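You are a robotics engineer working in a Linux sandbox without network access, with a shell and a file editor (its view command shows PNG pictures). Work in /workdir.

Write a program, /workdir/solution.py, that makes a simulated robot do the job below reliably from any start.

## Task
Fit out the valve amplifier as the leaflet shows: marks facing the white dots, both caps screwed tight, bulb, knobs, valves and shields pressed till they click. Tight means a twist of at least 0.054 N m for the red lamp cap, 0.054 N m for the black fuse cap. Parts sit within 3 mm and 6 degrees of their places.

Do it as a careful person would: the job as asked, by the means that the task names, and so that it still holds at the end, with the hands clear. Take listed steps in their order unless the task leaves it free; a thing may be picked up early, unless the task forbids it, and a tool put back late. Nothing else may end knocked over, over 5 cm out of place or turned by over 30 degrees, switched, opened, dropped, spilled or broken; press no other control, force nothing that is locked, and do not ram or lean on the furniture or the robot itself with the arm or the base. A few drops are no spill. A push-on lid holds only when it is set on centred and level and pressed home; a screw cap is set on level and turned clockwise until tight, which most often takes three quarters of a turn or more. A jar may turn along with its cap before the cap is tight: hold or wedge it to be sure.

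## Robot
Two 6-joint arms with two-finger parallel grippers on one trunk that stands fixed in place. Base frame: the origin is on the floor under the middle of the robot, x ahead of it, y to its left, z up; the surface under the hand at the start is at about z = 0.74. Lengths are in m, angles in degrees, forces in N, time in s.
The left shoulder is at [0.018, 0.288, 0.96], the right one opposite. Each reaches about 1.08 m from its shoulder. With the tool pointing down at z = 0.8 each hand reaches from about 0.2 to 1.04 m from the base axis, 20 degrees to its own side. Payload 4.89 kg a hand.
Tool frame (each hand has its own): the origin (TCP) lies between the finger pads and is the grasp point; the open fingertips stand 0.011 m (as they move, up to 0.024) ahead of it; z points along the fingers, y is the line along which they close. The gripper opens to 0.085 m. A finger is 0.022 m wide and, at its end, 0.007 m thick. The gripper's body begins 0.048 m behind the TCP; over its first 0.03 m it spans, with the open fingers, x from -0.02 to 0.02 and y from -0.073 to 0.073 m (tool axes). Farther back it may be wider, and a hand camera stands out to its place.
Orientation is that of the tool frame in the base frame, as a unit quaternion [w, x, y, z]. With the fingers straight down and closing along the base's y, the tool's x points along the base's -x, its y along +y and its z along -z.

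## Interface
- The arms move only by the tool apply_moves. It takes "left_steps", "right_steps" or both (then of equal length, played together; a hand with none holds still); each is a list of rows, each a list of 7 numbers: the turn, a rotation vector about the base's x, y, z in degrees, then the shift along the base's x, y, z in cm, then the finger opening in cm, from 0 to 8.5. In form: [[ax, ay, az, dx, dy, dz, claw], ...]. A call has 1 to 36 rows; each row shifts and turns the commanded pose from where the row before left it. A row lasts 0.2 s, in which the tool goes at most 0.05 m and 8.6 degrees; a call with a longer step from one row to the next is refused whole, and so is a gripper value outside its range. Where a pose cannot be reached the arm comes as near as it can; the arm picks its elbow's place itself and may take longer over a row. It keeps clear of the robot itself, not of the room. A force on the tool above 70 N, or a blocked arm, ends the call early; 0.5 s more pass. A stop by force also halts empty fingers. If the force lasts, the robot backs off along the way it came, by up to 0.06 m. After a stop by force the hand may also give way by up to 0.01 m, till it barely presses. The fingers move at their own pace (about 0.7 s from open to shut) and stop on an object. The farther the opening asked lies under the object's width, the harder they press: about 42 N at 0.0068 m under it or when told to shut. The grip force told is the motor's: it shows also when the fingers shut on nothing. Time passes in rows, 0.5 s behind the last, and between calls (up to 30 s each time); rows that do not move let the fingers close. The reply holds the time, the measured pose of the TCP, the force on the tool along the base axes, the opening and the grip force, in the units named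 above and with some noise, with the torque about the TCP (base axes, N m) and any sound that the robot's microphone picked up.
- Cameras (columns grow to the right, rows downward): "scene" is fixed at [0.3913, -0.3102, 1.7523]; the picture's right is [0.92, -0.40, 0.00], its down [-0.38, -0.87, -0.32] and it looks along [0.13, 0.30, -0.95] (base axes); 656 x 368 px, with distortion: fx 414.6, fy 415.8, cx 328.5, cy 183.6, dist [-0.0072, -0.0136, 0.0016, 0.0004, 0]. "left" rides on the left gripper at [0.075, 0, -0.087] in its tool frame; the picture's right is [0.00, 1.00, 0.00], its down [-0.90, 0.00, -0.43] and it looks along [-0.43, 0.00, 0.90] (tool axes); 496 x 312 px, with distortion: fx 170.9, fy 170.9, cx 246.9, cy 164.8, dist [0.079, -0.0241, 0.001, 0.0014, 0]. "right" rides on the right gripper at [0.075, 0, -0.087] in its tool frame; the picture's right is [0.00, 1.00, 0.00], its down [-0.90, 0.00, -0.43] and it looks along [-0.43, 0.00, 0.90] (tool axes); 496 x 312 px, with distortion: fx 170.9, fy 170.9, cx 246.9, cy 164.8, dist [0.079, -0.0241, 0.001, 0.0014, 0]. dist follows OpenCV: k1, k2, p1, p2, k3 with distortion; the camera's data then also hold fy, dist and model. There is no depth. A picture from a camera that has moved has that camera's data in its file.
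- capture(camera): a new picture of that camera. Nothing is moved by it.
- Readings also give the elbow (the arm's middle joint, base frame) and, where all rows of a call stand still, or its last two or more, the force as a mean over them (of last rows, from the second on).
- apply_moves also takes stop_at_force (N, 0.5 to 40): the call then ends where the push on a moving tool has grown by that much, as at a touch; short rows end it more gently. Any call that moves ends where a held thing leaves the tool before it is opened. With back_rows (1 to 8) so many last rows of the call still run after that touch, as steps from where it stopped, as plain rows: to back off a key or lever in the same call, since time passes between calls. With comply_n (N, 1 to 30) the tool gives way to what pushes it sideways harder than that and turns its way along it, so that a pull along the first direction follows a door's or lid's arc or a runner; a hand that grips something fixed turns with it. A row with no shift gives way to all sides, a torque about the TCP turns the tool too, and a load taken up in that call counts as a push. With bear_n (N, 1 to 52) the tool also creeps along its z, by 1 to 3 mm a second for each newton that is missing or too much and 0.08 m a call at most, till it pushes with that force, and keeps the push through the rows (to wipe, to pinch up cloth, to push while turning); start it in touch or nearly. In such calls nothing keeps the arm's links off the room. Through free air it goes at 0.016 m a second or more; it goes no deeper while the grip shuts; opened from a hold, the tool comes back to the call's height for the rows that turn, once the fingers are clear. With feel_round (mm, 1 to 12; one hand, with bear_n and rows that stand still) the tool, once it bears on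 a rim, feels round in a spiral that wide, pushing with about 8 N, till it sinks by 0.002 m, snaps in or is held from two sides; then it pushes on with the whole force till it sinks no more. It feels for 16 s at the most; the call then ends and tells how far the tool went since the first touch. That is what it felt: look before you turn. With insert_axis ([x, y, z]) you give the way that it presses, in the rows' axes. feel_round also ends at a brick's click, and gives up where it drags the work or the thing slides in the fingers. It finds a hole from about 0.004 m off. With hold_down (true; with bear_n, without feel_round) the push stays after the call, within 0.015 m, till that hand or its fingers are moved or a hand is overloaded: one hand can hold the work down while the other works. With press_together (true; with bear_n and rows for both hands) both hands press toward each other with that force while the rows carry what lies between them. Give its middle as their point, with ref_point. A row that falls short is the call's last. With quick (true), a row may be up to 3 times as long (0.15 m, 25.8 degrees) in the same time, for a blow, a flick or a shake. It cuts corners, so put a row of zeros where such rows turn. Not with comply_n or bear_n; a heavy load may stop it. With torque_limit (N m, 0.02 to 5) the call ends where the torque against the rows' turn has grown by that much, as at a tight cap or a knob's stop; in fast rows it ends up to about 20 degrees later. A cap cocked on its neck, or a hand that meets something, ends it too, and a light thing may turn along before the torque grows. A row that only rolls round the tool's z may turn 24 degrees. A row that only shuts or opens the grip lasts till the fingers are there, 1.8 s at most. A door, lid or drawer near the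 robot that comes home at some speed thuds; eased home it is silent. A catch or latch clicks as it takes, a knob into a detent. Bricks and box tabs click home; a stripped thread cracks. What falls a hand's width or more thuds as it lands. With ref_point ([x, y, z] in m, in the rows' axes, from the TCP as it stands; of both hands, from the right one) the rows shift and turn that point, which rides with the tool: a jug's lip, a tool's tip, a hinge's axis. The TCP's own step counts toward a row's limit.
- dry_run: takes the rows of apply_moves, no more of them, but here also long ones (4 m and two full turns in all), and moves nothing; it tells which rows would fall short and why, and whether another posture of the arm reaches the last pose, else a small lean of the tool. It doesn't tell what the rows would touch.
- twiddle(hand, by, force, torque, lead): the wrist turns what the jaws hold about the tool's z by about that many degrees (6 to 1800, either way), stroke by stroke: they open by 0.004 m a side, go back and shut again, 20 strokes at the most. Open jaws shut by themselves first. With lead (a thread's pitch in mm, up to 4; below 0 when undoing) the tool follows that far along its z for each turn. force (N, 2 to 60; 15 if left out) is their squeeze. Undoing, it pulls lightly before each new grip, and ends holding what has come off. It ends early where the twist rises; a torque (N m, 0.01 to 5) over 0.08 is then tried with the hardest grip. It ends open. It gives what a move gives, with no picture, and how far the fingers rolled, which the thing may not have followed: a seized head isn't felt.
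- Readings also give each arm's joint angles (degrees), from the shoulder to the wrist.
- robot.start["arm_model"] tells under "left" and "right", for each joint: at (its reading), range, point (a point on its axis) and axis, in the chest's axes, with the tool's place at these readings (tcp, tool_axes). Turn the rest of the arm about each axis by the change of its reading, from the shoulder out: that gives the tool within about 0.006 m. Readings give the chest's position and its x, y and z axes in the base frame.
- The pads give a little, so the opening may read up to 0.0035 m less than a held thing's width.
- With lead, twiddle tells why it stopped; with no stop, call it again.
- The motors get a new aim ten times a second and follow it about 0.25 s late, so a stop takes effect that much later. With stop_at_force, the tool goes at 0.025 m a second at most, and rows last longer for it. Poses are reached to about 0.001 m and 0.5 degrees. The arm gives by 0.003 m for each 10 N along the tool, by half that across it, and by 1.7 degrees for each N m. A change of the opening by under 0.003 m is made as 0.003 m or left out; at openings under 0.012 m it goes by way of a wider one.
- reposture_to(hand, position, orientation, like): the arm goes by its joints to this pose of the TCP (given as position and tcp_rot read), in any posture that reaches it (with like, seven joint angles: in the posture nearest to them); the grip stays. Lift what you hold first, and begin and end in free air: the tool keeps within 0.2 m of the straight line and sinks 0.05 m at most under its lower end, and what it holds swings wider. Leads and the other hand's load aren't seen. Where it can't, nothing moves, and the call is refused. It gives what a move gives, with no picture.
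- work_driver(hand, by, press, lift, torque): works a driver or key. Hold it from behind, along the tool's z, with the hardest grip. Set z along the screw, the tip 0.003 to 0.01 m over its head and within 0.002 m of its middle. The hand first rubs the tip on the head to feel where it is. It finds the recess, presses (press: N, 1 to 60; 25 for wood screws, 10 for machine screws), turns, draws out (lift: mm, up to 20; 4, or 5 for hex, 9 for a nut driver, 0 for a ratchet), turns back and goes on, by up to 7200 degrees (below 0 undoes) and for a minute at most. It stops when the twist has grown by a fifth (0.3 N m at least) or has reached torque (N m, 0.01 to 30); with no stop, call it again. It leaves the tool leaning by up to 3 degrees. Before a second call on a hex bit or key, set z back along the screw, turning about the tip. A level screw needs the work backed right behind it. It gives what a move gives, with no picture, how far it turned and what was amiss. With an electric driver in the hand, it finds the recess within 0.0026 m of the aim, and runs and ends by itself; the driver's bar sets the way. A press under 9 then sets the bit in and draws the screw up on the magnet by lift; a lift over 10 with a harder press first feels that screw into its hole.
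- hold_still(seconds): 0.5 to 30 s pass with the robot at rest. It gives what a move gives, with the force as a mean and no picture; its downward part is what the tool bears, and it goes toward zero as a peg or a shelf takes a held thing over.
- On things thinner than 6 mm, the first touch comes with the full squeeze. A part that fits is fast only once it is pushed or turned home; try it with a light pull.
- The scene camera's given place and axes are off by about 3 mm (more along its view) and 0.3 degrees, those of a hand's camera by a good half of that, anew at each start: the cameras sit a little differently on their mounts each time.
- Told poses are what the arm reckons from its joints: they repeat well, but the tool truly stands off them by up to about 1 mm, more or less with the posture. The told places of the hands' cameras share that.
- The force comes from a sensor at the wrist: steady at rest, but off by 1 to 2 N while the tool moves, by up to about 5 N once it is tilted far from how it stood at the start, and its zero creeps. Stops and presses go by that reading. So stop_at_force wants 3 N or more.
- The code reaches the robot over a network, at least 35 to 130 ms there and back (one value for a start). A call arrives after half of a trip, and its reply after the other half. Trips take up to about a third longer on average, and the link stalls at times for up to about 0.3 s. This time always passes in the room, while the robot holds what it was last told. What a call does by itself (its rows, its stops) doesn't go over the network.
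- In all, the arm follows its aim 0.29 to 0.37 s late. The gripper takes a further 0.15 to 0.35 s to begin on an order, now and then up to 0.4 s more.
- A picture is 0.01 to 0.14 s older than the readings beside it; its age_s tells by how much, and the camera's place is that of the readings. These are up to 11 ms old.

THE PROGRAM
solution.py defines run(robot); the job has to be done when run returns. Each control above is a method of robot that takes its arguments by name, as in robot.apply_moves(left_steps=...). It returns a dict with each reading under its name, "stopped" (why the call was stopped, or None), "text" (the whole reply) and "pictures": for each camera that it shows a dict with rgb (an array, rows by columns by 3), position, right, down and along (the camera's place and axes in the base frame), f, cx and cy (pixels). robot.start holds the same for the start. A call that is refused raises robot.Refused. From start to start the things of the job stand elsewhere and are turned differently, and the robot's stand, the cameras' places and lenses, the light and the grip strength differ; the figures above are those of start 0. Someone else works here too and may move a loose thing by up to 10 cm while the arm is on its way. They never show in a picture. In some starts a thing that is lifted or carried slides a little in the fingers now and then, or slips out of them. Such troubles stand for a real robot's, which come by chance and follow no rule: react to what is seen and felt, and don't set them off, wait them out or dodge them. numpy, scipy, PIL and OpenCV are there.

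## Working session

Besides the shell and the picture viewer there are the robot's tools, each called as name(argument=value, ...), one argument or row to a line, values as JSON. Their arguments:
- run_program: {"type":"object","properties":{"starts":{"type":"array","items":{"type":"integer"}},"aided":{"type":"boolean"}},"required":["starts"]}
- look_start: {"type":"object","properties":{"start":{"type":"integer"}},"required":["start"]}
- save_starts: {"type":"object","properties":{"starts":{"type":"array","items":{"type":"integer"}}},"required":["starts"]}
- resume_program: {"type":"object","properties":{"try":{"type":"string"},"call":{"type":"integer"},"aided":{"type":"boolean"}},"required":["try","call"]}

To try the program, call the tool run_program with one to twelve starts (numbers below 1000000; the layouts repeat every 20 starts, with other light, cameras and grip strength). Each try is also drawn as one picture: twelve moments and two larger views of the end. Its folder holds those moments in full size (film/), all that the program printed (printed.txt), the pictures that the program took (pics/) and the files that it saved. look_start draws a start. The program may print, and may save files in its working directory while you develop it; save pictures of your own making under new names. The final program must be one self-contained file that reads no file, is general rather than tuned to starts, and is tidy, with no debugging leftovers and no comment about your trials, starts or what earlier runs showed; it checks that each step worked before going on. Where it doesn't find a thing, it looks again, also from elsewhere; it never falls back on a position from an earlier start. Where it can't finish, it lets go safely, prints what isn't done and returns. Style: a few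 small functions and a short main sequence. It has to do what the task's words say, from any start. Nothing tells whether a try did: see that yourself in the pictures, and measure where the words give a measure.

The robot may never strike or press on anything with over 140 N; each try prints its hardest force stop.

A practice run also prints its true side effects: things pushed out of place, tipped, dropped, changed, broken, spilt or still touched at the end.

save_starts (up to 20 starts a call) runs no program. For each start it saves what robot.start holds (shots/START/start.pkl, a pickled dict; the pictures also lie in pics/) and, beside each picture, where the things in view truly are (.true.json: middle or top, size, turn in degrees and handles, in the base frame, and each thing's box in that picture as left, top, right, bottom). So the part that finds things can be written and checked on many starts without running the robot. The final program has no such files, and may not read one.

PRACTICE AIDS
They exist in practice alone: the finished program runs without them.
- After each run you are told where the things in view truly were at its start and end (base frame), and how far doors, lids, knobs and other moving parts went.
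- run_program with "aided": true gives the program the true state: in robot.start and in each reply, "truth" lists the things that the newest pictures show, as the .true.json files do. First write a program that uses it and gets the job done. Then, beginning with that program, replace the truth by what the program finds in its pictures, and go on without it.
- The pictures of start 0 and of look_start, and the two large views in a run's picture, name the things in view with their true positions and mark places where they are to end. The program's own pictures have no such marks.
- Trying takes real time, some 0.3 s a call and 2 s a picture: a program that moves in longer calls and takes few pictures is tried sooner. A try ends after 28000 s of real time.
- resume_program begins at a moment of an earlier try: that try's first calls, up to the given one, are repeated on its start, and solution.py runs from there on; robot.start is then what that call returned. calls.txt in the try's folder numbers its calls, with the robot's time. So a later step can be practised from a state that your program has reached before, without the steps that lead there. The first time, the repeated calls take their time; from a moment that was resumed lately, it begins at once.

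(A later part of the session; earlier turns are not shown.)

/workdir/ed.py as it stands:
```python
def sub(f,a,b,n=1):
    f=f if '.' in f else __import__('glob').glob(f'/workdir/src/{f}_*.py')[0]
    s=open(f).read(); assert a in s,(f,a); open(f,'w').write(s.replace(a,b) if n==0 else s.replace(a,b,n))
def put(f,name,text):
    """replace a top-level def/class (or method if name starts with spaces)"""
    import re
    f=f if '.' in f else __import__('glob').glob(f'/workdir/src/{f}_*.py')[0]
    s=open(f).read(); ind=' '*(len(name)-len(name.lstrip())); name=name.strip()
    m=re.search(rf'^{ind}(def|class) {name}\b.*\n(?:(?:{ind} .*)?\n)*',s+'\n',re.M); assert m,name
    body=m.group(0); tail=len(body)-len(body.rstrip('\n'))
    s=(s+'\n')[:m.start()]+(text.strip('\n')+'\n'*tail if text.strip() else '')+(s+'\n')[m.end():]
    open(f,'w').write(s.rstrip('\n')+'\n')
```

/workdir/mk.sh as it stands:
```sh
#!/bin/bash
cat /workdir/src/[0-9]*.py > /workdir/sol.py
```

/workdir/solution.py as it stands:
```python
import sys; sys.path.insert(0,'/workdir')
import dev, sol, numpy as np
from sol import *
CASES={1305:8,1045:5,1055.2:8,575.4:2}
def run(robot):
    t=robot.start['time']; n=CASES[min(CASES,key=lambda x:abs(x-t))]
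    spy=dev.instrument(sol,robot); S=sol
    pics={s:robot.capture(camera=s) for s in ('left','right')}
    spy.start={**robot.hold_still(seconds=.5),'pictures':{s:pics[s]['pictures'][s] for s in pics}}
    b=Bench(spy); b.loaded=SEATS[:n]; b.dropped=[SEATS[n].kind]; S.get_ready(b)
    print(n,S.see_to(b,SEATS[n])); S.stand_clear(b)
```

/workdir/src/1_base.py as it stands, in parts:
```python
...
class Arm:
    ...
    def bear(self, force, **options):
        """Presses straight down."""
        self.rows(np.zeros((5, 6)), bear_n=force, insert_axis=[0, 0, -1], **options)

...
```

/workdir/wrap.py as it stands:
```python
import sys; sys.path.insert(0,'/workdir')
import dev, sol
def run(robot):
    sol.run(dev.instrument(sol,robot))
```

```bash
cd /workdir && for r in 043 044 045; do echo == $r; grep -v '^  #' runs/${r}_start*/log.txt | grep -v -E "STAYS|LANDED|wood -> $|CAL" | cut -c1-150 | head -28; done
```

```text
== 043
INSPECT 1 small valve [0.538 0.13 ] h189 fit0.66 -> 
SURVEY 10 weak: ['small valve [0.539 0.127] h3 fit0.65', 'small valve [0.578 0.263] h181 fit0.71']
FIT 8 black knob call 59 t 1458.8
INSPECT 6 black knob [ 0.482 -0.069] h273 fit0.79 PITCH-9 -> black knob [ 0.484 -0.066] h13 fit0.79 PITCH-9 err[1.  0.4] yaw122.0 markerr 161
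PICK right black knob [ 0.484 -0.066] h13 fit0.79 PITCH-9 yaw193 tilt14 open39.4
HELD black knob 24.0 [-5.8  0.  13.4]
LAY black knob
INSPECT 7 black knob [ 0.44 -0.04] h135 fit1.00 PITCH-9 -> black knob [ 0.441 -0.041] h131 fit0.83 PITCH-9 err[ 0. -0.] yaw-116.0 markerr 157
PICK right black knob [ 0.441 -0.041] h131 fit0.83 PITCH-9 yaw131 tilt45 open39.4
HELD black knob 18.4 [10.7 -0.  29.2]
LAY black knob
INSPECT 8 black knob [ 0.44 -0.04] h90 fit1.00 -> black knob [ 0.44  -0.042] h-157 fit0.92 err[ 0.5 -0.5] yaw113.0 markerr 0
PICK right black knob [ 0.44  -0.042] h-157 fit0.92 yaw1 tilt0 open33.3
HELD black knob 18.4 [-0.7 -0.  30.7]
SET black knob r in6.3 touch[-0.  -0.1  9.6]T(0,0,10,0) bear10[ 0.3 -0.1  1.2]T(0,0,1,1)
PRESS black knob bear15 [ 0.2 -0.1  1. ]  T(0,0,1,1)
PRESS black knob bear22 [ 0.4  0.2 -0.2] * T(0,0,0,0)
MARK 9 -0.1 0.0
DONE black knob
== 044
SURVEY 10 weak: []
FIT 8 black knob call 49 t 1160.1
INSPECT 2 black knob [0.458 0.106] h351 fit0.88 PITCH-90 -> black knob [0.457 0.106] h0 fit0.79 PITCH-90 err[0.3 1.2] yaw103.0 markerr 167
PICK left black knob [0.457 0.106] h0 fit0.79 PITCH-90 yaw225 tilt45 open39.4
HELD black knob 25.2 [ 6.9 -0.  18.1]
LAY black knob
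INSPECT 3 black knob [0.438 0.11 ] h180 fit1.00 -> black knob [0.436 0.11 ] h45 fit0.84 PITCH-9 err[0.2 1.1] yaw-50.0 markerr 5
PICK left black knob [0.436 0.11 ] h45 fit0.84 PITCH-9 yaw45 tilt0 open39.4
HELD black knob 24.0 [ 8.5  0.  12.5]
LAY black knob
INSPECT 4 black knob [0.438 0.11 ] h-135 fit1.00 PITCH-9 -> black knob [0.438 0.11 ] h-139 fit0.79 PITCH-9 err[0.4 1. ] yaw129.0 markerr 2
PICK left black knob [0.438 0.11 ] h-139 fit0.79 PITCH-9 yaw-139 tilt45 open39.4
HELD black knob 18.4 [10.3  0.  28.9]
LAY black knob
INSPECT 5 black knob [0.438 0.11 ] h90 fit1.00 -> black knob [0.438 0.108] h112 fit0.93 err[-0.5  0.5] yaw21.0 markerr 1
PICK left black knob [0.438 0.108] h112 fit0.93 yaw-1 tilt0 open33.3
HELD black knob 18.4 [-0.   0.  30.5]
SET black knob l in6.3 touch[0.4 0.3 1.2]T(0,0,1,0) bear10[0.6 0.2 1. ]T(0,0,1,0)
PRESS black knob bear15 [0.6 0.2 0.9]  T(0,0,1,0)
PRESS black knob bear22 [ 0.4  0.1 -0.7] * T(0,0,0,0)
MARK 6 -0.8 -1.0
DONE black knob
== 045
INSPECT 1 fuse cap [ 0.406 -0.065] h85 fit0.68 -> fuse cap [ 0.412 -0.067] h-9 fit0.76 PITCH-90
SURVEY 16 weak: []
FIT 2 fuse cap call 52 t 708.3
PICK right fuse cap [ 0.412 -0.067] h351 fit0.76 PITCH-90 yaw531 tilt45 open33.0
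HELD fuse cap 19.1 [10.3  0.  14.3]
LAY fuse cap
INSPECT 3 fuse cap [ 0.442 -0.33 ] h90 fit1.00 -> fuse cap [ 0.439 -0.328] h91 fit0.88 err[-0.6  0.2] yaw0.0
PICK right fuse cap [ 0.439 -0.328] h91 fit0.88 yaw91 tilt45 open33.0
HELD fuse cap 19.6 [ 9.  -0.  31.4]
SET fuse cap r in7.0 touch[ 0.2  0.1 18.5]T(0,0,18,179)
SAYS Trouble: the fuse cap is the wrong way round call 92
LAY fuse cap
INSPECT 4 fuse cap [ 0.442 -0.33 ] h90 fit1.00 -> fuse cap [ 0.442 -0.33 ] h89 fit0.90 err[-0.5  0.2] yaw180.0
INSPECT 6 fuse cap [ 0.442 -0.33 ] h89 fit0.90 -> fuse cap [ 0.441 -0.33 ] h89 fit0.88 err[-0.5  0.2] yaw180.0
PICK right fuse cap [ 0.441 -0.33 ] h89 fit0.88 yaw89 tilt45 open33.0
HELD fuse cap 19.6 [ 9.   0.  31.6]
SET fuse cap r in7.0 touch[ 0.1 -0.   2.8]T(0,0,3,0) bear5[ 0.2 -0.   2.8]T(0,0,3,0)
TWIST 0.07 fingers rolled: 1040.0 | strokes: 7 
TWIST 0.07 fingers rolled: 19.0 | strokes: 2 | stopped: the twist at the wrist ro 
TWIST 0.07 fingers rolled: 1.0 | strokes: 2 | stopped: the twist at the wrist ros 
TIPS fuse cap touch -0.7 
TWIST 0.1 fingers rolled: 1.0 | strokes: 2 | stopped: the twist at the wrist ros 
TIPS fuse cap touch -0.9 
DONE fuse cap
```

```bash
cd /workdir && cp wrap.py solution.py
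```

```text
(no output)
```

run_program(
  starts=[402,422,442,462,482,406,413,403,405,410],
  aided=true,
)

```text
start 402: the program ran to its end; ended at 1905 s after 814 calls; force stops 0; side effects: none; picture: runs/046_start402/film.png
truly, at the start (base frame, m): mains fuse middle [0.498, -0.223, 0.761], turned -95.0 degrees; small valve middle [0.587, 0.267, 0.75], turned -25.0 degrees; valve shield middle [0.625, -0.244, 0.755], turned -65.0 degrees; small valve middle [0.705, 0.194, 0.75], turned -82.0 degrees; valve shield middle [0.411, -0.229, 0.755], turned 8.0 degrees; small valve middle [0.539, 0.124, 0.75], turned -174.0 degrees; valve shield middle [0.701, -0.254, 0.755], turned -148.0 degrees; power valve middle [0.414, 0.232, 0.756], turned 114.0 degrees; power valve middle [0.381, 0.032, 0.756], turned 131.0 degrees; rectifier valve middle [0.386, -0.128, 0.756], turned -78.0 degrees; cream amplifier knob middle [0.455, -0.095, 0.749], turned 162.0 degrees; black amplifier knob middle [0.448, -0.151, 0.749], turned 153.0 degrees; black amplifier knob middle [0.544, -0.315, 0.749], turned -165.0 degrees; black amplifier knob middle [0.463, -0.005, 0.749], turned 141.0 degrees; cream amplifier knob middle [0.731, -0.156, 0.749], turned 35.0 degrees; pilot bulb middle [0.398, -0.348, 0.745], turned -69.0 degrees
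truly, at the end (base frame, m): small valve middle [0.595, 0.038, 0.818], turned -168.0 degrees; valve shield middle [0.596, 0.038, 0.82], turned 165.0 degrees; small valve middle [0.596, 0.084, 0.818], turned -174.0 degrees; valve shield middle [0.596, 0.084, 0.82], turned -176.0 degrees; small valve middle [0.596, -0.008, 0.818], turned -143.0 degrees; valve shield middle [0.596, -0.008, 0.82], turned 164.0 degrees; power valve middle [0.597, -0.111, 0.833], turned -90.0 degrees; power valve middle [0.596, -0.06, 0.832], turned -90.0 degrees; rectifier valve middle [0.596, -0.164, 0.839], turned -89.0 degrees; cream amplifier knob middle [0.54, -0.082, 0.802], turned -90.0 degrees; black amplifier knob middle [0.54, -0.04, 0.802], turned -91.0 degrees; black amplifier knob middle [0.54, 0.044, 0.802], turned -90.0 degrees; black amplifier knob middle [0.54, 0.002, 0.802], turned -90.0 degrees; cream amplifier knob middle [0.54, 0.086, 0.802], turned -90.0 degrees; red lamp cap middle [0.54, -0.125, 0.81], turned 93.0 degrees; black fuse cap middle [0.54, -0.168, 0.815], turned 93.0 degrees
Trouble: the shield did not click
The amplifier is fitted out.

start 422: the program ran to its end; ended at 1798 s after 805 calls; force stops 0; side effects: none; picture: runs/046_start422/film.png
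truly, at the start (base frame, m): mains fuse middle [0.498, -0.223, 0.761], turned -95.0 degrees; small valve middle [0.587, 0.267, 0.75], turned -25.0 degrees; valve shield middle [0.625, -0.244, 0.755], turned -65.0 degrees; small valve middle [0.705, 0.194, 0.75], turned -82.0 degrees; valve shield middle [0.411, -0.229, 0.755], turned 8.0 degrees; small valve middle [0.539, 0.124, 0.75], turned -174.0 degrees; valve shield middle [0.701, -0.254, 0.755], turned -148.0 degrees; power valve middle [0.414, 0.232, 0.756], turned 114.0 degrees; power valve middle [0.381, 0.032, 0.756], turned 131.0 degrees; rectifier valve middle [0.386, -0.128, 0.756], turned -78.0 degrees; cream amplifier knob middle [0.455, -0.095, 0.749], turned 162.0 degrees; black amplifier knob middle [0.448, -0.151, 0.749], turned 153.0 degrees; black amplifier knob middle [0.544, -0.315, 0.749], turned -165.0 degrees; black amplifier knob middle [0.463, -0.005, 0.749], turned 141.0 degrees; cream amplifier knob middle [0.731, -0.156, 0.749], turned 35.0 degrees; pilot bulb middle [0.398, -0.348, 0.745], turned -69.0 degrees
truly, at the end (base frame, m): small valve middle [0.596, 0.038, 0.818], turned -168.0 degrees; valve shield middle [0.596, 0.038, 0.82], turned 164.0 degrees; small valve middle [0.596, 0.084, 0.818], turned -175.0 degrees; valve shield middle [0.596, 0.084, 0.82], turned 179.0 degrees; small valve middle [0.596, -0.008, 0.818], turned -146.0 degrees; valve shield middle [0.596, -0.008, 0.82], turned -141.0 degrees; power valve middle [0.596, -0.111, 0.833], turned -88.0 degrees; power valve middle [0.597, -0.06, 0.833], turned -90.0 degrees; rectifier valve middle [0.597, -0.164, 0.839], turned -89.0 degrees; cream amplifier knob middle [0.54, -0.082, 0.802], turned -89.0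 degrees; black amplifier knob middle [0.54, -0.04, 0.802], turned -90.0 degrees; black amplifier knob middle [0.54, 0.044, 0.802], turned -89.0 degrees; black amplifier knob middle [0.54, 0.002, 0.802], turned -90.0 degrees; cream amplifier knob middle [0.54, 0.086, 0.802], turned -91.0 degrees; red lamp cap middle [0.54, -0.125, 0.81], turned 86.0 degrees; black fuse cap middle [0.54, -0.168, 0.815], turned 95.0 degrees
The amplifier is fitted out.

start 442: the program ran to its end; ended at 1797 s after 806 calls; force stops 0; side effects: none; picture: runs/046_start442/film.png
truly, at the start (base frame, m): mains fuse middle [0.498, -0.223, 0.761], turned -95.0 degrees; small valve middle [0.587, 0.267, 0.75], turned -25.0 degrees; valve shield middle [0.625, -0.244, 0.755], turned -65.0 degrees; small valve middle [0.705, 0.194, 0.75], turned -82.0 degrees; valve shield middle [0.411, -0.229, 0.755], turned 8.0 degrees; small valve middle [0.539, 0.124, 0.75], turned -174.0 degrees; valve shield middle [0.701, -0.254, 0.755], turned -148.0 degrees; power valve middle [0.414, 0.232, 0.756], turned 114.0 degrees; power valve middle [0.381, 0.032, 0.756], turned 131.0 degrees; rectifier valve middle [0.386, -0.128, 0.756], turned -78.0 degrees; cream amplifier knob middle [0.455, -0.095, 0.749], turned 162.0 degrees; black amplifier knob middle [0.448, -0.151, 0.749], turned 153.0 degrees; black amplifier knob middle [0.544, -0.315, 0.749], turned -165.0 degrees; black amplifier knob middle [0.463, -0.005, 0.749], turned 141.0 degrees; cream amplifier knob middle [0.731, -0.156, 0.749], turned 35.0 degrees; pilot bulb middle [0.398, -0.348, 0.745], turned -69.0 degrees
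truly, at the end (base frame, m): small valve middle [0.596, 0.038, 0.818], turned -163.0 degrees; valve shield middle [0.596, 0.038, 0.82], turned 166.0 degrees; small valve middle [0.596, 0.084, 0.818], turned -177.0 degrees; valve shield middle [0.596, 0.084, 0.82], turned 178.0 degrees; small valve middle [0.596, -0.008, 0.818], turned -150.0 degrees; valve shield middle [0.596, -0.008, 0.82], turned -165.0 degrees; power valve middle [0.597, -0.111, 0.833], turned -89.0 degrees; power valve middle [0.596, -0.06, 0.833], turned -90.0 degrees; rectifier valve middle [0.597, -0.164, 0.839], turned -90.0 degrees; cream amplifier knob middle [0.54, -0.082, 0.802], turned -90.0 degrees; black amplifier knob middle [0.54, -0.04, 0.802], turned -90.0 degrees; black amplifier knob middle [0.54, 0.044, 0.802], turned -90.0 degrees; black amplifier knob middle [0.54, 0.002, 0.802], turned -90.0 degrees; cream amplifier knob middle [0.54, 0.086, 0.802], turned -90.0 degrees; red lamp cap middle [0.54, -0.125, 0.81], turned -159.0 degrees; black fuse cap middle [0.54, -0.168, 0.815], turned 93.0 degrees
The amplifier is fitted out.

start 462: the program ran to its end; ended at 1786 s after 772 calls; force stops 0; side effects: none; picture: runs/046_start462/film.png
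truly, at the start (base frame, m): mains fuse middle [0.498, -0.223, 0.761], turned -95.0 degrees; small valve middle [0.587, 0.267, 0.75], turned -25.0 degrees; valve shield middle [0.625, -0.244, 0.755], turned -65.0 degrees; small valve middle [0.705, 0.194, 0.75], turned -82.0 degrees; valve shield middle [0.411, -0.229, 0.755], turned 8.0 degrees; small valve middle [0.539, 0.124, 0.75], turned -174.0 degrees; valve shield middle [0.701, -0.254, 0.755], turned -148.0 degrees; power valve middle [0.414, 0.232, 0.756], turned 114.0 degrees; power valve middle [0.381, 0.032, 0.756], turned 131.0 degrees; rectifier valve middle [0.386, -0.128, 0.756], turned -78.0 degrees; cream amplifier knob middle [0.455, -0.095, 0.749], turned 162.0 degrees; black amplifier knob middle [0.448, -0.151, 0.749], turned 153.0 degrees; black amplifier knob middle [0.544, -0.315, 0.749], turned -165.0 degrees; black amplifier knob middle [0.463, -0.005, 0.749], turned 141.0 degrees; cream amplifier knob middle [0.731, -0.156, 0.749], turned 35.0 degrees; pilot bulb middle [0.398, -0.348, 0.745], turned -69.0 degrees
truly, at the end (base frame, m): small valve middle [0.596, 0.038, 0.818], turned -166.0 degrees; valve shield middle [0.596, 0.038, 0.82], turned 163.0 degrees; small valve middle [0.596, 0.084, 0.818], turned -175.0 degrees; valve shield middle [0.596, 0.084, 0.82], turned -180.0 degrees; small valve middle [0.596, -0.008, 0.818], turned -145.0 degrees; valve shield middle [0.596, -0.008, 0.82], turned 162.0 degrees; power valve middle [0.596, -0.111, 0.833], turned -90.0 degrees; power valve middle [0.597, -0.06, 0.833], turned -89.0 degrees; rectifier valve middle [0.596, -0.164, 0.839], turned -88.0 degrees; cream amplifier knob middle [0.54, -0.082, 0.802], turned -89.0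 degrees; black amplifier knob middle [0.54, -0.04, 0.802], turned -89.0 degrees; black amplifier knob middle [0.54, 0.044, 0.802], turned -89.0 degrees; black amplifier knob middle [0.54, 0.002, 0.802], turned -90.0 degrees; cream amplifier knob middle [0.54, 0.086, 0.802], turned -91.0 degrees; red lamp cap middle [0.54, -0.125, 0.81], turned 92.0 degrees; black fuse cap middle [0.54, -0.168, 0.815], turned 94.0 degrees
The amplifier is fitted out.

start 482: the program ran to its end; ended at 1765 s after 765 calls; force stops 0; side effects: none; picture: runs/046_start482/film.png
truly, at the start (base frame, m): mains fuse middle [0.498, -0.223, 0.761], turned -95.0 degrees; small valve middle [0.587, 0.267, 0.75], turned -25.0 degrees; valve shield middle [0.625, -0.244, 0.755], turned -65.0 degrees; small valve middle [0.705, 0.194, 0.75], turned -82.0 degrees; valve shield middle [0.411, -0.229, 0.755], turned 8.0 degrees; small valve middle [0.539, 0.124, 0.75], turned -174.0 degrees; valve shield middle [0.701, -0.254, 0.755], turned -148.0 degrees; power valve middle [0.414, 0.232, 0.756], turned 114.0 degrees; power valve middle [0.381, 0.032, 0.756], turned 131.0 degrees; rectifier valve middle [0.386, -0.128, 0.756], turned -78.0 degrees; cream amplifier knob middle [0.455, -0.095, 0.749], turned 162.0 degrees; black amplifier knob middle [0.448, -0.152, 0.749], turned 153.0 degrees; black amplifier knob middle [0.543, -0.315, 0.749], turned -165.0 degrees; black amplifier knob middle [0.463, -0.005, 0.749], turned 141.0 degrees; cream amplifier knob middle [0.731, -0.157, 0.749], turned 35.0 degrees; pilot bulb middle [0.398, -0.348, 0.745], turned -69.0 degrees
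truly, at the end (base frame, m): small valve middle [0.596, 0.038, 0.818], turned -167.0 degrees; valve shield middle [0.596, -0.008, 0.82], turned -167.0 degrees; small valve middle [0.596, 0.084, 0.818], turned -175.0 degrees; valve shield middle [0.596, 0.084, 0.819], turned 179.0 degrees; small valve middle [0.596, -0.008, 0.818], turned 145.0 degrees; valve shield middle [0.596, 0.038, 0.82], turned 164.0 degrees; power valve middle [0.597, -0.111, 0.833], turned -89.0 degrees; power valve middle [0.596, -0.06, 0.833], turned -90.0 degrees; rectifier valve middle [0.596, -0.164, 0.839], turned -89.0 degrees; cream amplifier knob middle [0.54, -0.082, 0.802], turned -89.0 degrees; black amplifier knob middle [0.54, -0.04, 0.802], turned -89.0 degrees; black amplifier knob middle [0.54, 0.044, 0.802], turned -90.0 degrees; black amplifier knob middle [0.54, 0.002, 0.802], turned -89.0 degrees; cream amplifier knob middle [0.54, 0.086, 0.802], turned -91.0 degrees; red lamp cap middle [0.54, -0.125, 0.81], turned 91.0 degrees; black fuse cap middle [0.54, -0.168, 0.815], turned 90.0 degrees
The amplifier is fitted out.

start 406: the program ran to its end; ended at 1917 s after 818 calls; force stops 0; side effects: none; picture: runs/046_start406/film.png
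truly, at the start (base frame, m): mains fuse middle [0.563, -0.169, 0.761], turned -96.0 degrees; small valve middle [0.456, 0.027, 0.75], turned -102.0 degrees; valve shield middle [0.684, -0.223, 0.755], turned -125.0 degrees; small valve middle [0.562, 0.379, 0.75], turned 156.0 degrees; valve shield middle [0.765, -0.209, 0.755], turned 169.0 degrees; small valve middle [0.715, 0.394, 0.75], turned -148.0 degrees; valve shield middle [0.485, -0.103, 0.755], turned 69.0 degrees; power valve middle [0.507, 0.089, 0.756], turned 52.0 degrees; power valve middle [0.409, 0.184, 0.755], turned -51.0 degrees; rectifier valve middle [0.73, 0.274, 0.756], turned 47.0 degrees; cream amplifier knob middle [0.458, 0.191, 0.749], turned 13.0 degrees; black amplifier knob middle [0.624, 0.397, 0.749], turned 176.0 degrees; black amplifier knob middle [0.791, -0.087, 0.749], turned 0.0 degrees; black amplifier knob middle [0.779, 0.078, 0.749], turned -117.0 degrees; cream amplifier knob middle [0.516, 0.029, 0.749], turned 95.0 degrees; pilot bulb middle [0.692, -0.163, 0.745], turned 175.0 degrees
truly, at the end (base frame, m): small valve middle [0.646, 0.184, 0.818], turned -177.0 degrees; valve shield middle [0.646, 0.138, 0.82], turned -165.0 degrees; small valve middle [0.646, 0.092, 0.818], turned -168.0 degrees; valve shield middle [0.646, 0.092, 0.82], turned 165.0 degrees; small valve middle [0.646, 0.138, 0.818], turned -179.0 degrees; valve shield middle [0.646, 0.184, 0.82], turned 177.0 degrees; power valve middle [0.647, 0.039, 0.833], turned -89.0 degrees; power valve middle [0.647, -0.011, 0.833], turned -89.0 degrees; rectifier valve middle [0.647, -0.064, 0.839], turned -90.0 degrees; cream amplifier knob middle [0.59, 0.018, 0.802], turned -90.0 degrees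; black amplifier knob middle [0.59, 0.102, 0.802], turned -90.0 degrees; black amplifier knob middle [0.59, 0.144, 0.802], turned -90.0 degrees; black amplifier knob middle [0.59, 0.06, 0.802], turned -90.0 degrees; cream amplifier knob middle [0.59, 0.186, 0.802], turned -89.0 degrees; red lamp cap middle [0.59, -0.025, 0.81], turned 91.0 degrees; black fuse cap middle [0.59, -0.068, 0.815], turned 96.0 degrees
The amplifier is fitted out.

start 413: the program ran to its end; ended at 2144 s after 872 calls; force stops 0; side effects: none; picture: runs/046_start413/film.png
truly, at the start (base frame, m): small valve middle [0.606, 0.382, 0.75], turned -152.0 degrees; valve shield middle [0.736, -0.192, 0.755], turned -119.0 degrees; small valve middle [0.66, 0.407, 0.75], turned 15.0 degrees; valve shield middle [0.926, -0.24, 0.755], turned 152.0 degrees; small valve middle [0.539, 0.196, 0.75], turned 4.0 degrees; valve shield middle [0.657, -0.23, 0.755], turned 98.0 degrees; power valve middle [0.76, 0.27, 0.756], turned 138.0 degrees; power valve middle [0.516, 0.291, 0.756], turned 156.0 degrees; rectifier valve middle [0.474, -0.022, 0.756], turned 17.0 degrees; cream amplifier knob middle [0.488, 0.04, 0.749], turned 25.0 degrees; black amplifier knob middle [0.822, 0.187, 0.749], turned 11.0 degrees; black amplifier knob middle [0.561, -0.046, 0.749], turned -168.0 degrees; black amplifier knob middle [0.561, -0.185, 0.749], turned -149.0 degrees; cream amplifier knob middle [0.837, 0.061, 0.749], turned -17.0 degrees; pilot bulb middle [0.836, -0.054, 0.745], turned -168.0 degrees; red lamp cap middle [0.548, -0.131, 0.75], turned -62.0 degrees
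truly, at the end (base frame, m): small valve middle [0.696, 0.184, 0.818], turned 178.0 degrees; valve shield middle [0.696, 0.184, 0.82], turned 165.0 degrees; small valve middle [0.696, 0.138, 0.818], turned 178.0 degrees; valve shield middle [0.696, 0.092, 0.82], turned -175.0 degrees; small valve middle [0.696, 0.092, 0.818], turned 167.0 degrees; valve shield middle [0.696, 0.138, 0.82], turned -163.0 degrees; power valve middle [0.696, 0.04, 0.833], turned -89.0 degrees; power valve middle [0.696, -0.011, 0.833], turned -91.0 degrees; rectifier valve middle [0.696, -0.064, 0.839], turned -91.0 degrees; cream amplifier knob middle [0.64, 0.018, 0.802], turned -90.0 degrees; black amplifier knob middle [0.64, 0.102, 0.802], turned -89.0 degrees; black amplifier knob middle [0.64, 0.06, 0.802], turned -90.0 degrees; black amplifier knob middle [0.64, 0.144, 0.802], turned -90.0 degrees; cream amplifier knob middle [0.64, 0.186, 0.802], turned -91.0 degrees; red lamp cap middle [0.64, -0.025, 0.81], turned 79.0 degrees; black fuse cap middle [0.639, -0.068, 0.815], turned 76.0 degrees
truly, parts that move: brown flat box left front ear turns from 90 (shut) to 0 (open) degrees: -0 at the start, -0 to -0 on the way, -0 at the end
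The amplifier is fitted out.

start 403: the program ran to its end; ended at 2014 s after 845 calls; force stops 0; side effects: none; picture: runs/046_start403/film.png
truly, at the start (base frame, m): mains fuse middle [0.606, -0.229, 0.761], turned -109.0 degrees; small valve middle [0.445, -0.08, 0.75], turned -127.0 degrees; valve shield middle [0.498, -0.074, 0.755], turned -114.0 degrees; small valve middle [0.485, 0.27, 0.75], turned -6.0 degrees; valve shield middle [0.794, -0.009, 0.755], turned 154.0 degrees; small valve middle [0.682, 0.221, 0.778], turned -90.0 degrees; valve shield middle [0.656, -0.315, 0.755], turned -28.0 degrees; power valve middle [0.798, 0.121, 0.756], turned -85.0 degrees; power valve middle [0.741, 0.288, 0.756], turned 133.0 degrees; rectifier valve middle [0.745, 0.18, 0.756], turned -105.0 degrees; cream amplifier knob middle [0.559, -0.33, 0.749], turned -57.0 degrees; black amplifier knob middle [0.584, 0.293, 0.749], turned 119.0 degrees; black amplifier knob middle [0.547, -0.247, 0.749], turned -24.0 degrees; black amplifier knob middle [0.485, 0.142, 0.749], turned 69.0 degrees; cream amplifier knob middle [0.523, 0.087, 0.749], turned -84.0 degrees; pilot bulb middle [0.781, -0.179, 0.745], turned -5.0 degrees
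truly, at the end (base frame, m): small valve middle [0.646, 0.038, 0.818], turned -178.0 degrees; valve shield middle [0.646, 0.038, 0.819], turned 170.0 degrees; small valve middle [0.646, -0.008, 0.818], turned -179.0 degrees; valve shield middle [0.646, -0.008, 0.82], turned -164.0 degrees; small valve middle [0.646, 0.084, 0.818], turned -113.0 degrees; valve shield middle [0.646, 0.084, 0.819], turned -176.0 degrees; power valve middle [0.647, -0.06, 0.833], turned -89.0 degrees; power valve middle [0.647, -0.111, 0.833], turned -89.0 degrees; rectifier valve middle [0.647, -0.163, 0.839], turned -89.0 degrees; cream amplifier knob middle [0.59, -0.082, 0.802], turned -90.0 degrees; black amplifier knob middle [0.59, 0.044, 0.802], turned -89.0 degrees; black amplifier knob middle [0.59, -0.04, 0.802], turned -90.0 degrees; black amplifier knob middle [0.59, 0.002, 0.802], turned -90.0 degrees; cream amplifier knob middle [0.59, 0.086, 0.802], turned -89.0 degrees; red lamp cap middle [0.59, -0.125, 0.81], turned 76.0 degrees; black fuse cap middle [0.59, -0.168, 0.815], turned 90.0 degrees
Trouble: the rectifier has slid in the fingers
The amplifier is fitted out.

start 405: the program ran to its end; ended at 1933 s after 751 calls; force stops 0; side effects: none; picture: runs/046_start405/film.png
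truly, at the start (base frame, m): mains fuse middle [0.575, -0.298, 0.761], turned -98.0 degrees; small valve middle [0.62, 0.205, 0.75], turned -121.0 degrees; valve shield middle [0.683, -0.379, 0.755], turned 89.0 degrees; small valve middle [0.748, -0.055, 0.75], turned 38.0 degrees; valve shield middle [0.446, -0.234, 0.755], turned -45.0 degrees; small valve middle [0.658, 0.138, 0.75], turned -102.0 degrees; valve shield middle [0.492, -0.381, 0.755], turned -48.0 degrees; power valve middle [0.383, -0.014, 0.756], turned -146.0 degrees; power valve middle [0.377, 0.059, 0.756], turned -145.0 degrees; rectifier valve middle [0.389, 0.12, 0.756], turned 128.0 degrees; cream amplifier knob middle [0.586, -0.367, 0.749], turned -134.0 degrees; black amplifier knob middle [0.452, -0.132, 0.749], turned -156.0 degrees; black amplifier knob middle [0.389, -0.162, 0.749], turned -165.0 degrees; black amplifier knob middle [0.461, 0.02, 0.749], turned -164.0 degrees; cream amplifier knob middle [0.743, 0.037, 0.749], turned -149.0 degrees; pilot bulb middle [0.409, -0.296, 0.745], turned 175.0 degrees
truly, at the end (base frame, m): small valve middle [0.596, -0.012, 0.818], turned 146.0 degrees; valve shield middle [0.596, -0.058, 0.82], turned -180.0 degrees; small valve middle [0.596, 0.034, 0.818], turned -172.0 degrees; valve shield middle [0.596, -0.012, 0.819], turned 177.0 degrees; small valve middle [0.596, -0.058, 0.818], turned -147.0 degrees; valve shield middle [0.596, 0.034, 0.819], turned -179.0 degrees; power valve middle [0.597, -0.161, 0.833], turned -89.0 degrees; power valve middle [0.596, -0.11, 0.833], turned -89.0 degrees; rectifier valve middle [0.596, -0.214, 0.839], turned -89.0 degrees; cream amplifier knob middle [0.54, -0.132, 0.802], turned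 -89.0 degrees; black amplifier knob middle [0.54, -0.09, 0.802], turned -90.0 degrees; black amplifier knob middle [0.54, -0.006, 0.802], turned -90.0 degrees; black amplifier knob middle [0.54, -0.048, 0.802], turned -90.0 degrees; cream amplifier knob middle [0.54, 0.036, 0.802], turned -90.0 degrees; red lamp cap middle [0.54, -0.175, 0.81], turned 91.0 degrees; black fuse cap middle [0.54, -0.218, 0.815], turned 94.0 degrees
The amplifier is fitted out.

start 410: the program ran to its end; ended at 2258 s after 895 calls; force stops 0; side effects: none; picture: runs/046_start410/film.png
truly, at the start (base frame, m): mains fuse middle [0.69, -0.366, 0.761], turned -112.0 degrees; small valve middle [0.657, 0.231, 0.75], turned -6.0 degrees; valve shield middle [0.505, -0.237, 0.755], turned -176.0 degrees; small valve middle [0.613, 0.247, 0.75], turned 117.0 degrees; valve shield middle [0.503, -0.144, 0.755], turned -36.0 degrees; small valve middle [0.474, 0.061, 0.75], turned 70.0 degrees; valve shield middle [0.496, -0.299, 0.755], turned 101.0 degrees; power valve middle [0.542, 0.194, 0.755], turned 167.0 degrees; power valve middle [0.506, 0.119, 0.755], turned 160.0 degrees; rectifier valve middle [0.836, 0.107, 0.756], turned -70.0 degrees; cream amplifier knob middle [0.842, -0.097, 0.749], turned -173.0 degrees; black amplifier knob middle [0.832, -0.153, 0.749], turned -18.0 degrees; black amplifier knob middle [0.568, -0.105, 0.749], turned -111.0 degrees; black amplifier knob middle [0.567, -0.215, 0.749], turned 140.0 degrees; cream amplifier knob middle [0.53, -0.391, 0.749], turned 91.0 degrees; pilot bulb middle [0.845, -0.353, 0.745], turned -77.0 degrees
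truly, at the end (base frame, m): small valve middle [0.696, -0.012, 0.818], turned 146.0 degrees; valve shield middle [0.696, -0.058, 0.82], turned -165.0 degrees; small valve middle [0.696, 0.034, 0.818], turned -146.0 degrees; valve shield middle [0.696, 0.034, 0.82], turned -177.0 degrees; small valve middle [0.696, -0.058, 0.818], turned -123.0 degrees; valve shield middle [0.696, -0.012, 0.82], turned -169.0 degrees; power valve middle [0.697, -0.161, 0.833], turned -90.0 degrees; power valve middle [0.696, -0.11, 0.833], turned -89.0 degrees; rectifier valve middle [0.696, -0.214, 0.839], turned -88.0 degrees; cream amplifier knob middle [0.64, -0.132, 0.802], turned -91.0 degrees; black amplifier knob middle [0.64, -0.09, 0.802], turned -90.0 degrees; black amplifier knob middle [0.64, -0.048, 0.802], turned -91.0 degrees; black amplifier knob middle [0.64, -0.006, 0.802], turned -90.0 degrees; cream amplifier knob middle [0.64, 0.036, 0.802], turned -90.0 degrees; red lamp cap middle [0.64, -0.175, 0.81], turned 94.0 degrees; black fuse cap middle [0.64, -0.218, 0.815], turned 93.0 degrees
Trouble: the fingers did not find the fuse cap
The amplifier is fitted out.
```

```bash
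cd /workdir; grep -v '^  #' runs/046_start402/log.txt | grep -B8 -A16 "did not click" | grep -v STAYS | cut -c1-200; for s in 413 403 442; do echo $s; grep -E "^TWIST|^SET (lamp|fuse) cap|^TIPS (lamp|fuse) cap" runs/046_start$s/log.txt | cut -c1-110; done
```

```text
INSPECT 44 shield [ 0.442 -0.039] h91 fit0.91 -> shield [ 0.441 -0.039] h-89 fit0.91 err[-2.6 -0.7] yaw0.0
PICK right shield [ 0.441 -0.039] h-89 fit0.91 yaw-89 tilt38 open42.6
HELD shield 28.4 [27.3  0.  36.9]
SET shield r in4.5 touch[0.6 0.1 1.1]T(-0,0,1,0) bear6[0.7 0.2 1. ]T(-0,0,1,0)
PRESS shield bear15 [0.7 0.1 0.4]  T(-0,1,1,0)
PRESS shield bear22 [ 0.9  0.3 -8.2]  T(-0,1,1,1)
PRESS shield bear30 [  1.1   0.3 -21.6]  T(-0,1,0,1)
PRESS shield bear38 [  1.5   0.2 -21.7]  T(-0,1,0,1)
SAYS Trouble: the shield did not click call 612
LAY shield
INSPECT 45 shield [ 0.44  -0.038] h135 fit1.00 -> 
INSPECT 47 shield [ 0.424 -0.023] h135 fit0.89 -> shield [ 0.423 -0.021] h135 fit0.89 err[-2.   1.3] yaw-135.0
PICK right shield [ 0.423 -0.021] h135 fit0.89 yaw135 tilt38 open42.6
HELD shield 28.0 [28.5  0.  36.5]
SET shield r in4.5 touch[-0.1 -0.4  3.2]T(-0,0,1,0) bear6[-0.  -0.2  3. ]T(-0,0,1,0)
PRESS shield bear15 [0.2 0.  2.5]  T(-0,0,1,1)
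PRESS shield bear22 [ 0.2 -0.2 -4.7] * T(-0,0,0,0)
DONE shield
FIT 15 rectifier call 648 t 1594.7
INSPECT 49 rectifier [ 0.386 -0.126] h101 fit0.93 -> rectifier [ 0.386 -0.128] h101 fit0.93 err[ 0.1 -0.2] yaw-78.0
PICK right rectifier [ 0.386 -0.128] h101 fit0.93 yaw101 tilt45 open46.6
HELD rectifier 32.8 [45.7 -0.  57.3]
SET rectifier r in10.0 touch[ 0.5  3.3 12.5]*T(-0,4,13,1) touch[-0.1  0.  10. ]T(-0,0,10,1) bear13[0.3 0.1 6.3]T(-1,0,6,1)
413
SET fuse cap r in7.0 touch[0.6 0.1 3. ]T(-1,0,3,0) bear5[ 0.7 -0.   3. ]T(-1,0,3,0)
TWIST 0.07 fingers rolled: 1030.0 | strokes: 7 
TWIST 0.07 fingers rolled: 28.0 | strokes: 2 | stopped: the twist at the wrist ro 
TWIST 0.07 fingers rolled: 1.0 | strokes: 2 | stopped: the twist at the wrist ros 
TIPS fuse cap touch -0.2 
TWIST 0.1 fingers rolled: 1.0 | strokes: 2 | stopped: the twist at the wrist ros 
TIPS fuse cap touch -0.1 
SET lamp cap r in5.2 touch[ 0.1 -0.   3.9]T(0,0,4,0) bear5[ 0.1 -0.   3.9]T(0,0,4,0)
TWIST 0.07 fingers rolled: 1030.0 | strokes: 7 
TWIST 0.07 fingers rolled: 28.0 | strokes: 2 | stopped: the twist at the wrist ro 
TWIST 0.07 fingers rolled: 0.0 | strokes: 2 | stopped: the twist at the wrist ros 
TIPS lamp cap touch 0.4 
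TWIST 0.1 fingers rolled: 1.0 | strokes: 2 | stopped: the twist at the wrist ros 
TIPS lamp cap touch 0.4 
403
SET fuse cap r in7.0 touch[-0.1  0.  19.1]T(-1,0,18,179)
SET fuse cap l in7.0 touch[ 0.4 -0.   3.7] bear5[ 0.4 -0.   3.6]
TWIST 0.07 fingers rolled: 1036.0 | strokes: 8 | stopped: the twist at the wrist  
TWIST 0.07 fingers rolled: 1.0 | strokes: 2 | stopped: the twist at the wrist ros 
TIPS fuse cap touch -0.8 
TWIST 0.1 fingers rolled: 1.0 | strokes: 2 | stopped: the twist at the wrist ros 
TIPS fuse cap touch -0.9 
SET lamp cap r in5.2 touch[ 0.6 -0.3  4.2]T(0,0,5,0) bear5[ 0.7 -0.1  2.5]T(0,0,4,0)
TWIST 0.07 fingers rolled: 1030.0 | strokes: 7 
TWIST 0.07 fingers rolled: 39.0 | strokes: 2 | stopped: the twist at the wrist ro 
TWIST 0.07 fingers rolled: 1.0 | strokes: 2 | stopped: the twist at the wrist ros 
TIPS lamp cap touch 0.1 
TWIST 0.1 fingers rolled: 1.0 | strokes: 2 | stopped: the twist at the wrist ros 
TIPS lamp cap touch 0.1 
442
SET fuse cap r in7.0 touch[-0.2  0.4  3.4] bear5[-0.1  0.3  3.4]
TWIST 0.07 fingers rolled: 1040.0 | strokes: 7 
TWIST 0.07 fingers rolled: 20.0 | strokes: 2 | stopped: the twist at the wrist ro 
TWIST 0.07 fingers rolled: 1.0 | strokes: 2 | stopped: the twist at the wrist ros 
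TIPS fuse cap touch -0.2 
TWIST 0.1 fingers rolled: 1.0 | strokes: 2 | stopped: the twist at the wrist ros 
TIPS fuse cap touch -0.1 
SET lamp cap r in5.2 touch[-0.1  0.2  3.4]T(0,0,4,0) bear5[-0.1  0.2  3.4]T(0,0,4,0)
TWIST 0.07 fingers rolled: 1030.0 | strokes: 7 
TWIST 0.07 fingers rolled: 30.0 | strokes: 2 | stopped: the twist at the wrist ro 
TWIST 0.07 fingers rolled: 1.0 | strokes: 2 | stopped: the twist at the wrist ros 
TIPS lamp cap touch 0.3 
TWIST 0.1 fingers rolled: 1.0 | strokes: 2 | stopped: the twist at the wrist ros 
TIPS lamp cap touch 0.5 
```

```bash
cd /workdir && cat > t26.py <<'E'
import glob,re,collections,numpy as np
R=collections.defaultdict(list)
for f in sorted(glob.glob('runs/0[2-4]*_start*/log.txt')):
    if int(f[5:8])<21: continue
    T=open(f).read(); g=np.median([float(x) for x in re.findall(r'w 0.028\d* (\d+\.\d)',T) if float(x)>20] or [0])
    for m in re.finditer(r'^PRESS (\w+ ?\w*) bear(\d+) \[(.*?)\] (\*?)',T,re.M):
        z=float(m[3].split()[2])
        if m[4] or m[2]=='38': R[m[1]].append((int(m[2]) if m[4] else 99,z,g,f[5:-8]))
for k,v in R.items():
    print(k,len(v),collections.Counter(x[0] for x in v),'slid>3mm',sum(x[1]<-3 for x in v),'>8',sum(x[1]<-8 for x in v)); print('   ',[(a,b,float(c),d) for a,b,c,d in sorted(v,key=lambda x:x[1])[:7]])
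print(np.percentile([x[2] for x in R['shield']],[0,10,50,90,100]))
E
python t26.py; grep -B3 -A12 "PRESS shield bear15 \[0.7 0.1 0.4" runs/046_start402/log.txt | grep '^  #' | cut -c1-170
```

```text
cream knob 113 Counter({22: 105, 15: 6, 99: 2}) slid>3mm 0 >8 0
    [(99, -2.7, 32.0, '022_start42'), (22, -2.6, 23.2, '046_start402'), (22, -2.5, 23.2, '046_start402'), (22, -2.4, 21.6, '046_start406'), (22, -2.2, 0.0, '037_start316'), (22, -2.0, 20.6, '046_start422'), (22, -1.9, 23.2, '026_start115')]
black knob 165 Counter({22: 163, 15: 2}) slid>3mm 0 >8 0
    [(22, -2.8, 23.2, '046_start402'), (22, -1.9, 24.8, '026_start116'), (22, -1.9, 25.4, '037_start305'), (22, -1.8, 0.0, '037_start316'), (22, -1.7, 23.2, '046_start402'), (22, -1.6, 0.0, '023_start62'), (22, -1.5, 27.0, '023_start63')]
small valve 132 Counter({22: 124, 15: 5, 30: 2, 38: 1}) slid>3mm 1 >8 1
    [(38, -12.8, 21.8, '022_start41'), (30, -2.2, 0.0, '032_start242'), (30, -1.7, 20.45, '036_start26'), (22, -1.6, 20.6, '046_start422'), (22, -1.4, 25.9, '035_start19'), (22, -1.3, 27.3, '026_start142'), (22, -1.1, 32.0, '022_start42')]
shield 166 Counter({22: 141, 30: 15, 15: 5, 99: 5}) slid>3mm 55 >8 21
    [(99, -27.5, 0.0, '037_start316'), (99, -27.1, 0.0, '023_start62'), (30, -27.1, 23.2, '046_start402'), (99, -27.0, 0.0, '037_start316'), (30, -26.6, 0.0, '037_start316'), (30, -25.3, 21.9, '023_start65'), (30, -25.3, 0.0, '037_start316')]
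[ 0.    20.7   27.525 36.9   42.8  ]
  #608 R 5 {'bear_n': 6} t 1505.0 [0.5832, -0.0077, 0.8354] F [1.4, 0.1, 5.5] w 0.028 23.2 
  #609 R 5 {'bear_n': 15} t 1506.7 [0.5829, -0.008, 0.8347] F [0.8, -0.6, 13.9] w 0.028 23.0 
  #610 R 5 {'bear_n': 22} t 1508.5 [0.5831, -0.0077, 0.8261] F [0.6, -0.8, 13.6] w 0.028 23.0 
  #611 R 5 {'bear_n': 30} t 1510.2 [0.5831, -0.0077, 0.8127] F [1.0, -1.1, 17.3] w 0.028 23.6 
  #612 R 5 {'bear_n': 38} t 1512.0 [0.5828, -0.0077, 0.8123] F [0.0, -1.6, 38.1] w 0.028 23.5 
  #613 R 4  t 1513.5 [0.5834, -0.0078, 0.8251] F [1.6, 1.4, -2.1] w 0.028 23.1 
  #614 R 35  t 1521.3 [0.4291, -0.0273, 0.8065] F [-0.2, 1.2, -1.5] w 0.028 23.2 
  #615 R 7 {'stop_at_force': 6} t 1523.5 [0.4298, -0.0279, 0.7751] F [-0.1, 1.1, -1.1] w 0.028 22.5 
  #616 R 16 {'stop_at_force': 3} t 1526.1 [0.4296, -0.0274, 0.7675] F [-0.1, 0.8, -1.2] w 0.028 23.1 row10 FSTOP
```

```bash
cd /workdir && grep -h -E "^TIPS shield|SAYS.*shield" runs/0{15,16,17,18,19,20}_start*/log.txt | sed -E 's/ call [0-9]+//' | awk '{k=$1" "$2" "$3" "$5; if($1=="SAYS")k=$0; c[k]++} END{for(k in c)print c[k],k}' | sort -k2 | head -20; grep -n "SHIELD" src_ctx5/6_job.py src_ctx6/6_job.py | cut -c1-200; grep -h -E "^TIPS shield" runs/020_start{2,3}/log.txt | head -20
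```

```text
1 SAYS Not done: fuse cap, shield, rectifier, power valve, power valve
1 SAYS Not done: small valve, shield, rectifier, power valve, power valve
1 SAYS Trouble: the shield has left the fingers
15 SAYS Trouble: the shield is the wrong way round
5 SAYS shield: no shield could be picked up
5 SAYS shield: the shield does not go in
1 SAYS shield: the shield is not in the fingers
5 SAYS shield: the shield is the wrong way round
30 TIPS shield bear15 
4 TIPS shield bear15 *
30 TIPS shield bear22 *
34 TIPS shield touch 
src_ctx5/6_job.py:35:    if seat.kind in (SHIELD, FUSE_CAP) and foot_height(arm) > seat.clear - 0.007:
src_ctx5/6_job.py:198:    *seats(SHIELD, 0, [0.124, 0.078, 0.032], (54, 4.5, 0), 6, press_home),
src_ctx6/6_job.py:37:    if seat.kind in (SHIELD, FUSE_CAP) and foot_height(arm) > seat.clear - 0.007:
src_ctx6/6_job.py:236:    *seats(SHIELD, 0, [0.124, 0.078, 0.032], (54, 4.5, 0), 6, press_in_hand),
TIPS shield touch 0.9 
TIPS shield bear15 0.5 
TIPS shield bear22 -0.6 *
TIPS shield touch 0.9 
TIPS shield bear15 0.5 
TIPS shield bear22 -0.8 *
TIPS shield touch 1.2 
TIPS shield bear15 0.7 
TIPS shield bear22 -0.5 *
TIPS shield touch 0.6 
TIPS shield bear15 0.2 
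TIPS shield bear22 -0.9 *
TIPS shield touch 0.6 
TIPS shield bear15 0.2 
TIPS shield bear22 -0.7 *
TIPS shield touch 0.6 
TIPS shield bear15 0.3 
TIPS shield bear22 -0.6 *grep: runs/016_start*/log.txt: No such file or directory
```

```bash
cd /workdir && python - <<'E'
from ed import *
sub('6','(54, 4.5, 0), 6, press_in_hand)','(54, 4.5, 0), 6, press_on_top)')
E
./mk.sh; cat > t27.py <<'E'
import glob,re,collections,numpy as np
R=collections.defaultdict(list); S=collections.Counter(); n=0
for f in sorted(glob.glob('runs/0[2-4]*_start*/log.txt')):
    if int(f[5:8])<21: continue
    T=open(f).read()
    for m in re.finditer(r'^TIPS (\w+ ?\w*) bear(\d+) (\S+) (\*?)',T,re.M):
        if m[4] or m[2]=='38': R[m[1]].append((int(m[2]) if m[4] else 99,float(m[3]),f[5:-8]))
    if f[5:8] in('021','026','046'):
        n+=1
        for m in re.finditer(r'^SAYS Trouble: (.*) call',T,re.M): S[m[1][:70]]+=1
for k,v in R.items():
    print(k,len(v),collections.Counter(x[0] for x in v),np.percentile([x[1] for x in v],[0,5,50,95,100])); print('   ',sorted(v,key=lambda x:x[1])[:4])
print(n,*S.most_common(),sep='\n')
E
python t27.py; grep -v '^  #' runs/046_start403/log.txt | grep -B6 -A12 "has slid" | grep -v STAYS | cut -c1-200
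```

```text
bulb 52 Counter({15: 48, 22: 4}) [-1.9   -1.645 -1.2   -0.655 -0.6  ]
    [(15, -1.9, '026_start112'), (15, -1.8, '022_start41'), (15, -1.7, '021_start20'), (15, -1.6, '021_start37')]
rectifier 65 Counter({22: 62, 30: 3}) [-29.6  -26.2  -25.2  -24.34 -23.9 ]
    [(22, -29.6, '036_start26'), (22, -26.7, '028_start4'), (22, -26.3, '021_start35'), (30, -26.2, '026_start142')]
power valve 126 Counter({22: 107, 30: 11, 99: 8}) [-30.7 -27.2 -25.1 -23.1 -21.1]
    [(30, -30.7, '037_start315'), (30, -30.2, '023_start62'), (22, -29.5, '022_start44'), (30, -29.4, '037_start316')]
32
('the shield is the wrong way round', 55)
('the arm does not get there', 16)
('the shield is out of reach', 16)
('the fuse cap is the wrong way round', 9)
('the fingers did not find the lamp cap', 3)
('the shield does not go in', 2)
('the fingers did not find the fuse cap', 2)
('the rectifier has slid in the fingers', 2)
('the arm was stopped on its way', 1)
('the lamp cap does not go in', 1)
('the fingers did not find the black knob', 1)
('the arm was stopped on its way: stopped in row 1 (right hand): the hel', 1)
('the shield did not click', 1)
FIT 15 rectifier call 656 t 1614.6
INSPECT 53 rectifier [0.743 0.176] h73 fit0.88 -> rectifier [0.744 0.181] h73 fit0.91 err[-0.7  0.8] yaw-105.0
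PICK left rectifier [0.744 0.181] h73 fit0.91 yaw73 tilt38 open40.6
HELD rectifier 32.9 [49.9 -0.  50.9]
SET rectifier l in10.0
SAYS Trouble: the rectifier has slid in the fingers call 671
LAY rectifier
INSPECT 54 rectifier [ 0.49  -0.042] h135 fit1.00 -> rectifier [ 0.482 -0.037] h135 fit0.92 err[-1.1  0.3] yaw-134.0
INSPECT 56 rectifier [ 0.482 -0.037] h135 fit0.92 -> rectifier [ 0.483 -0.037] h137 fit0.94 err[ 0.2 -0.2] yaw-134.0
PICK right rectifier [ 0.483 -0.037] h137 fit0.94 yaw137 tilt45 open46.6
HELD rectifier 32.5 [45.3  0.  57.5]
SET rectifier r in10.0 touch[-0.8  4.4 12.6]*T(-1,5,13,1) touch[ 0.1 -0.7  9.9]T(0,0,10,0) bear13[ 0.2 -0.3  6.4]T(-1,0,7,1)
STRIPE 58 hand0 None [(79.0, 1)]
STRIPE 59 hand60 None [(79.0, 1)]
STRIPE 60 hand120 None [(79.0, 1)]
STRIPE 61 hand-60 78.0 [(79.0, 1)]
```

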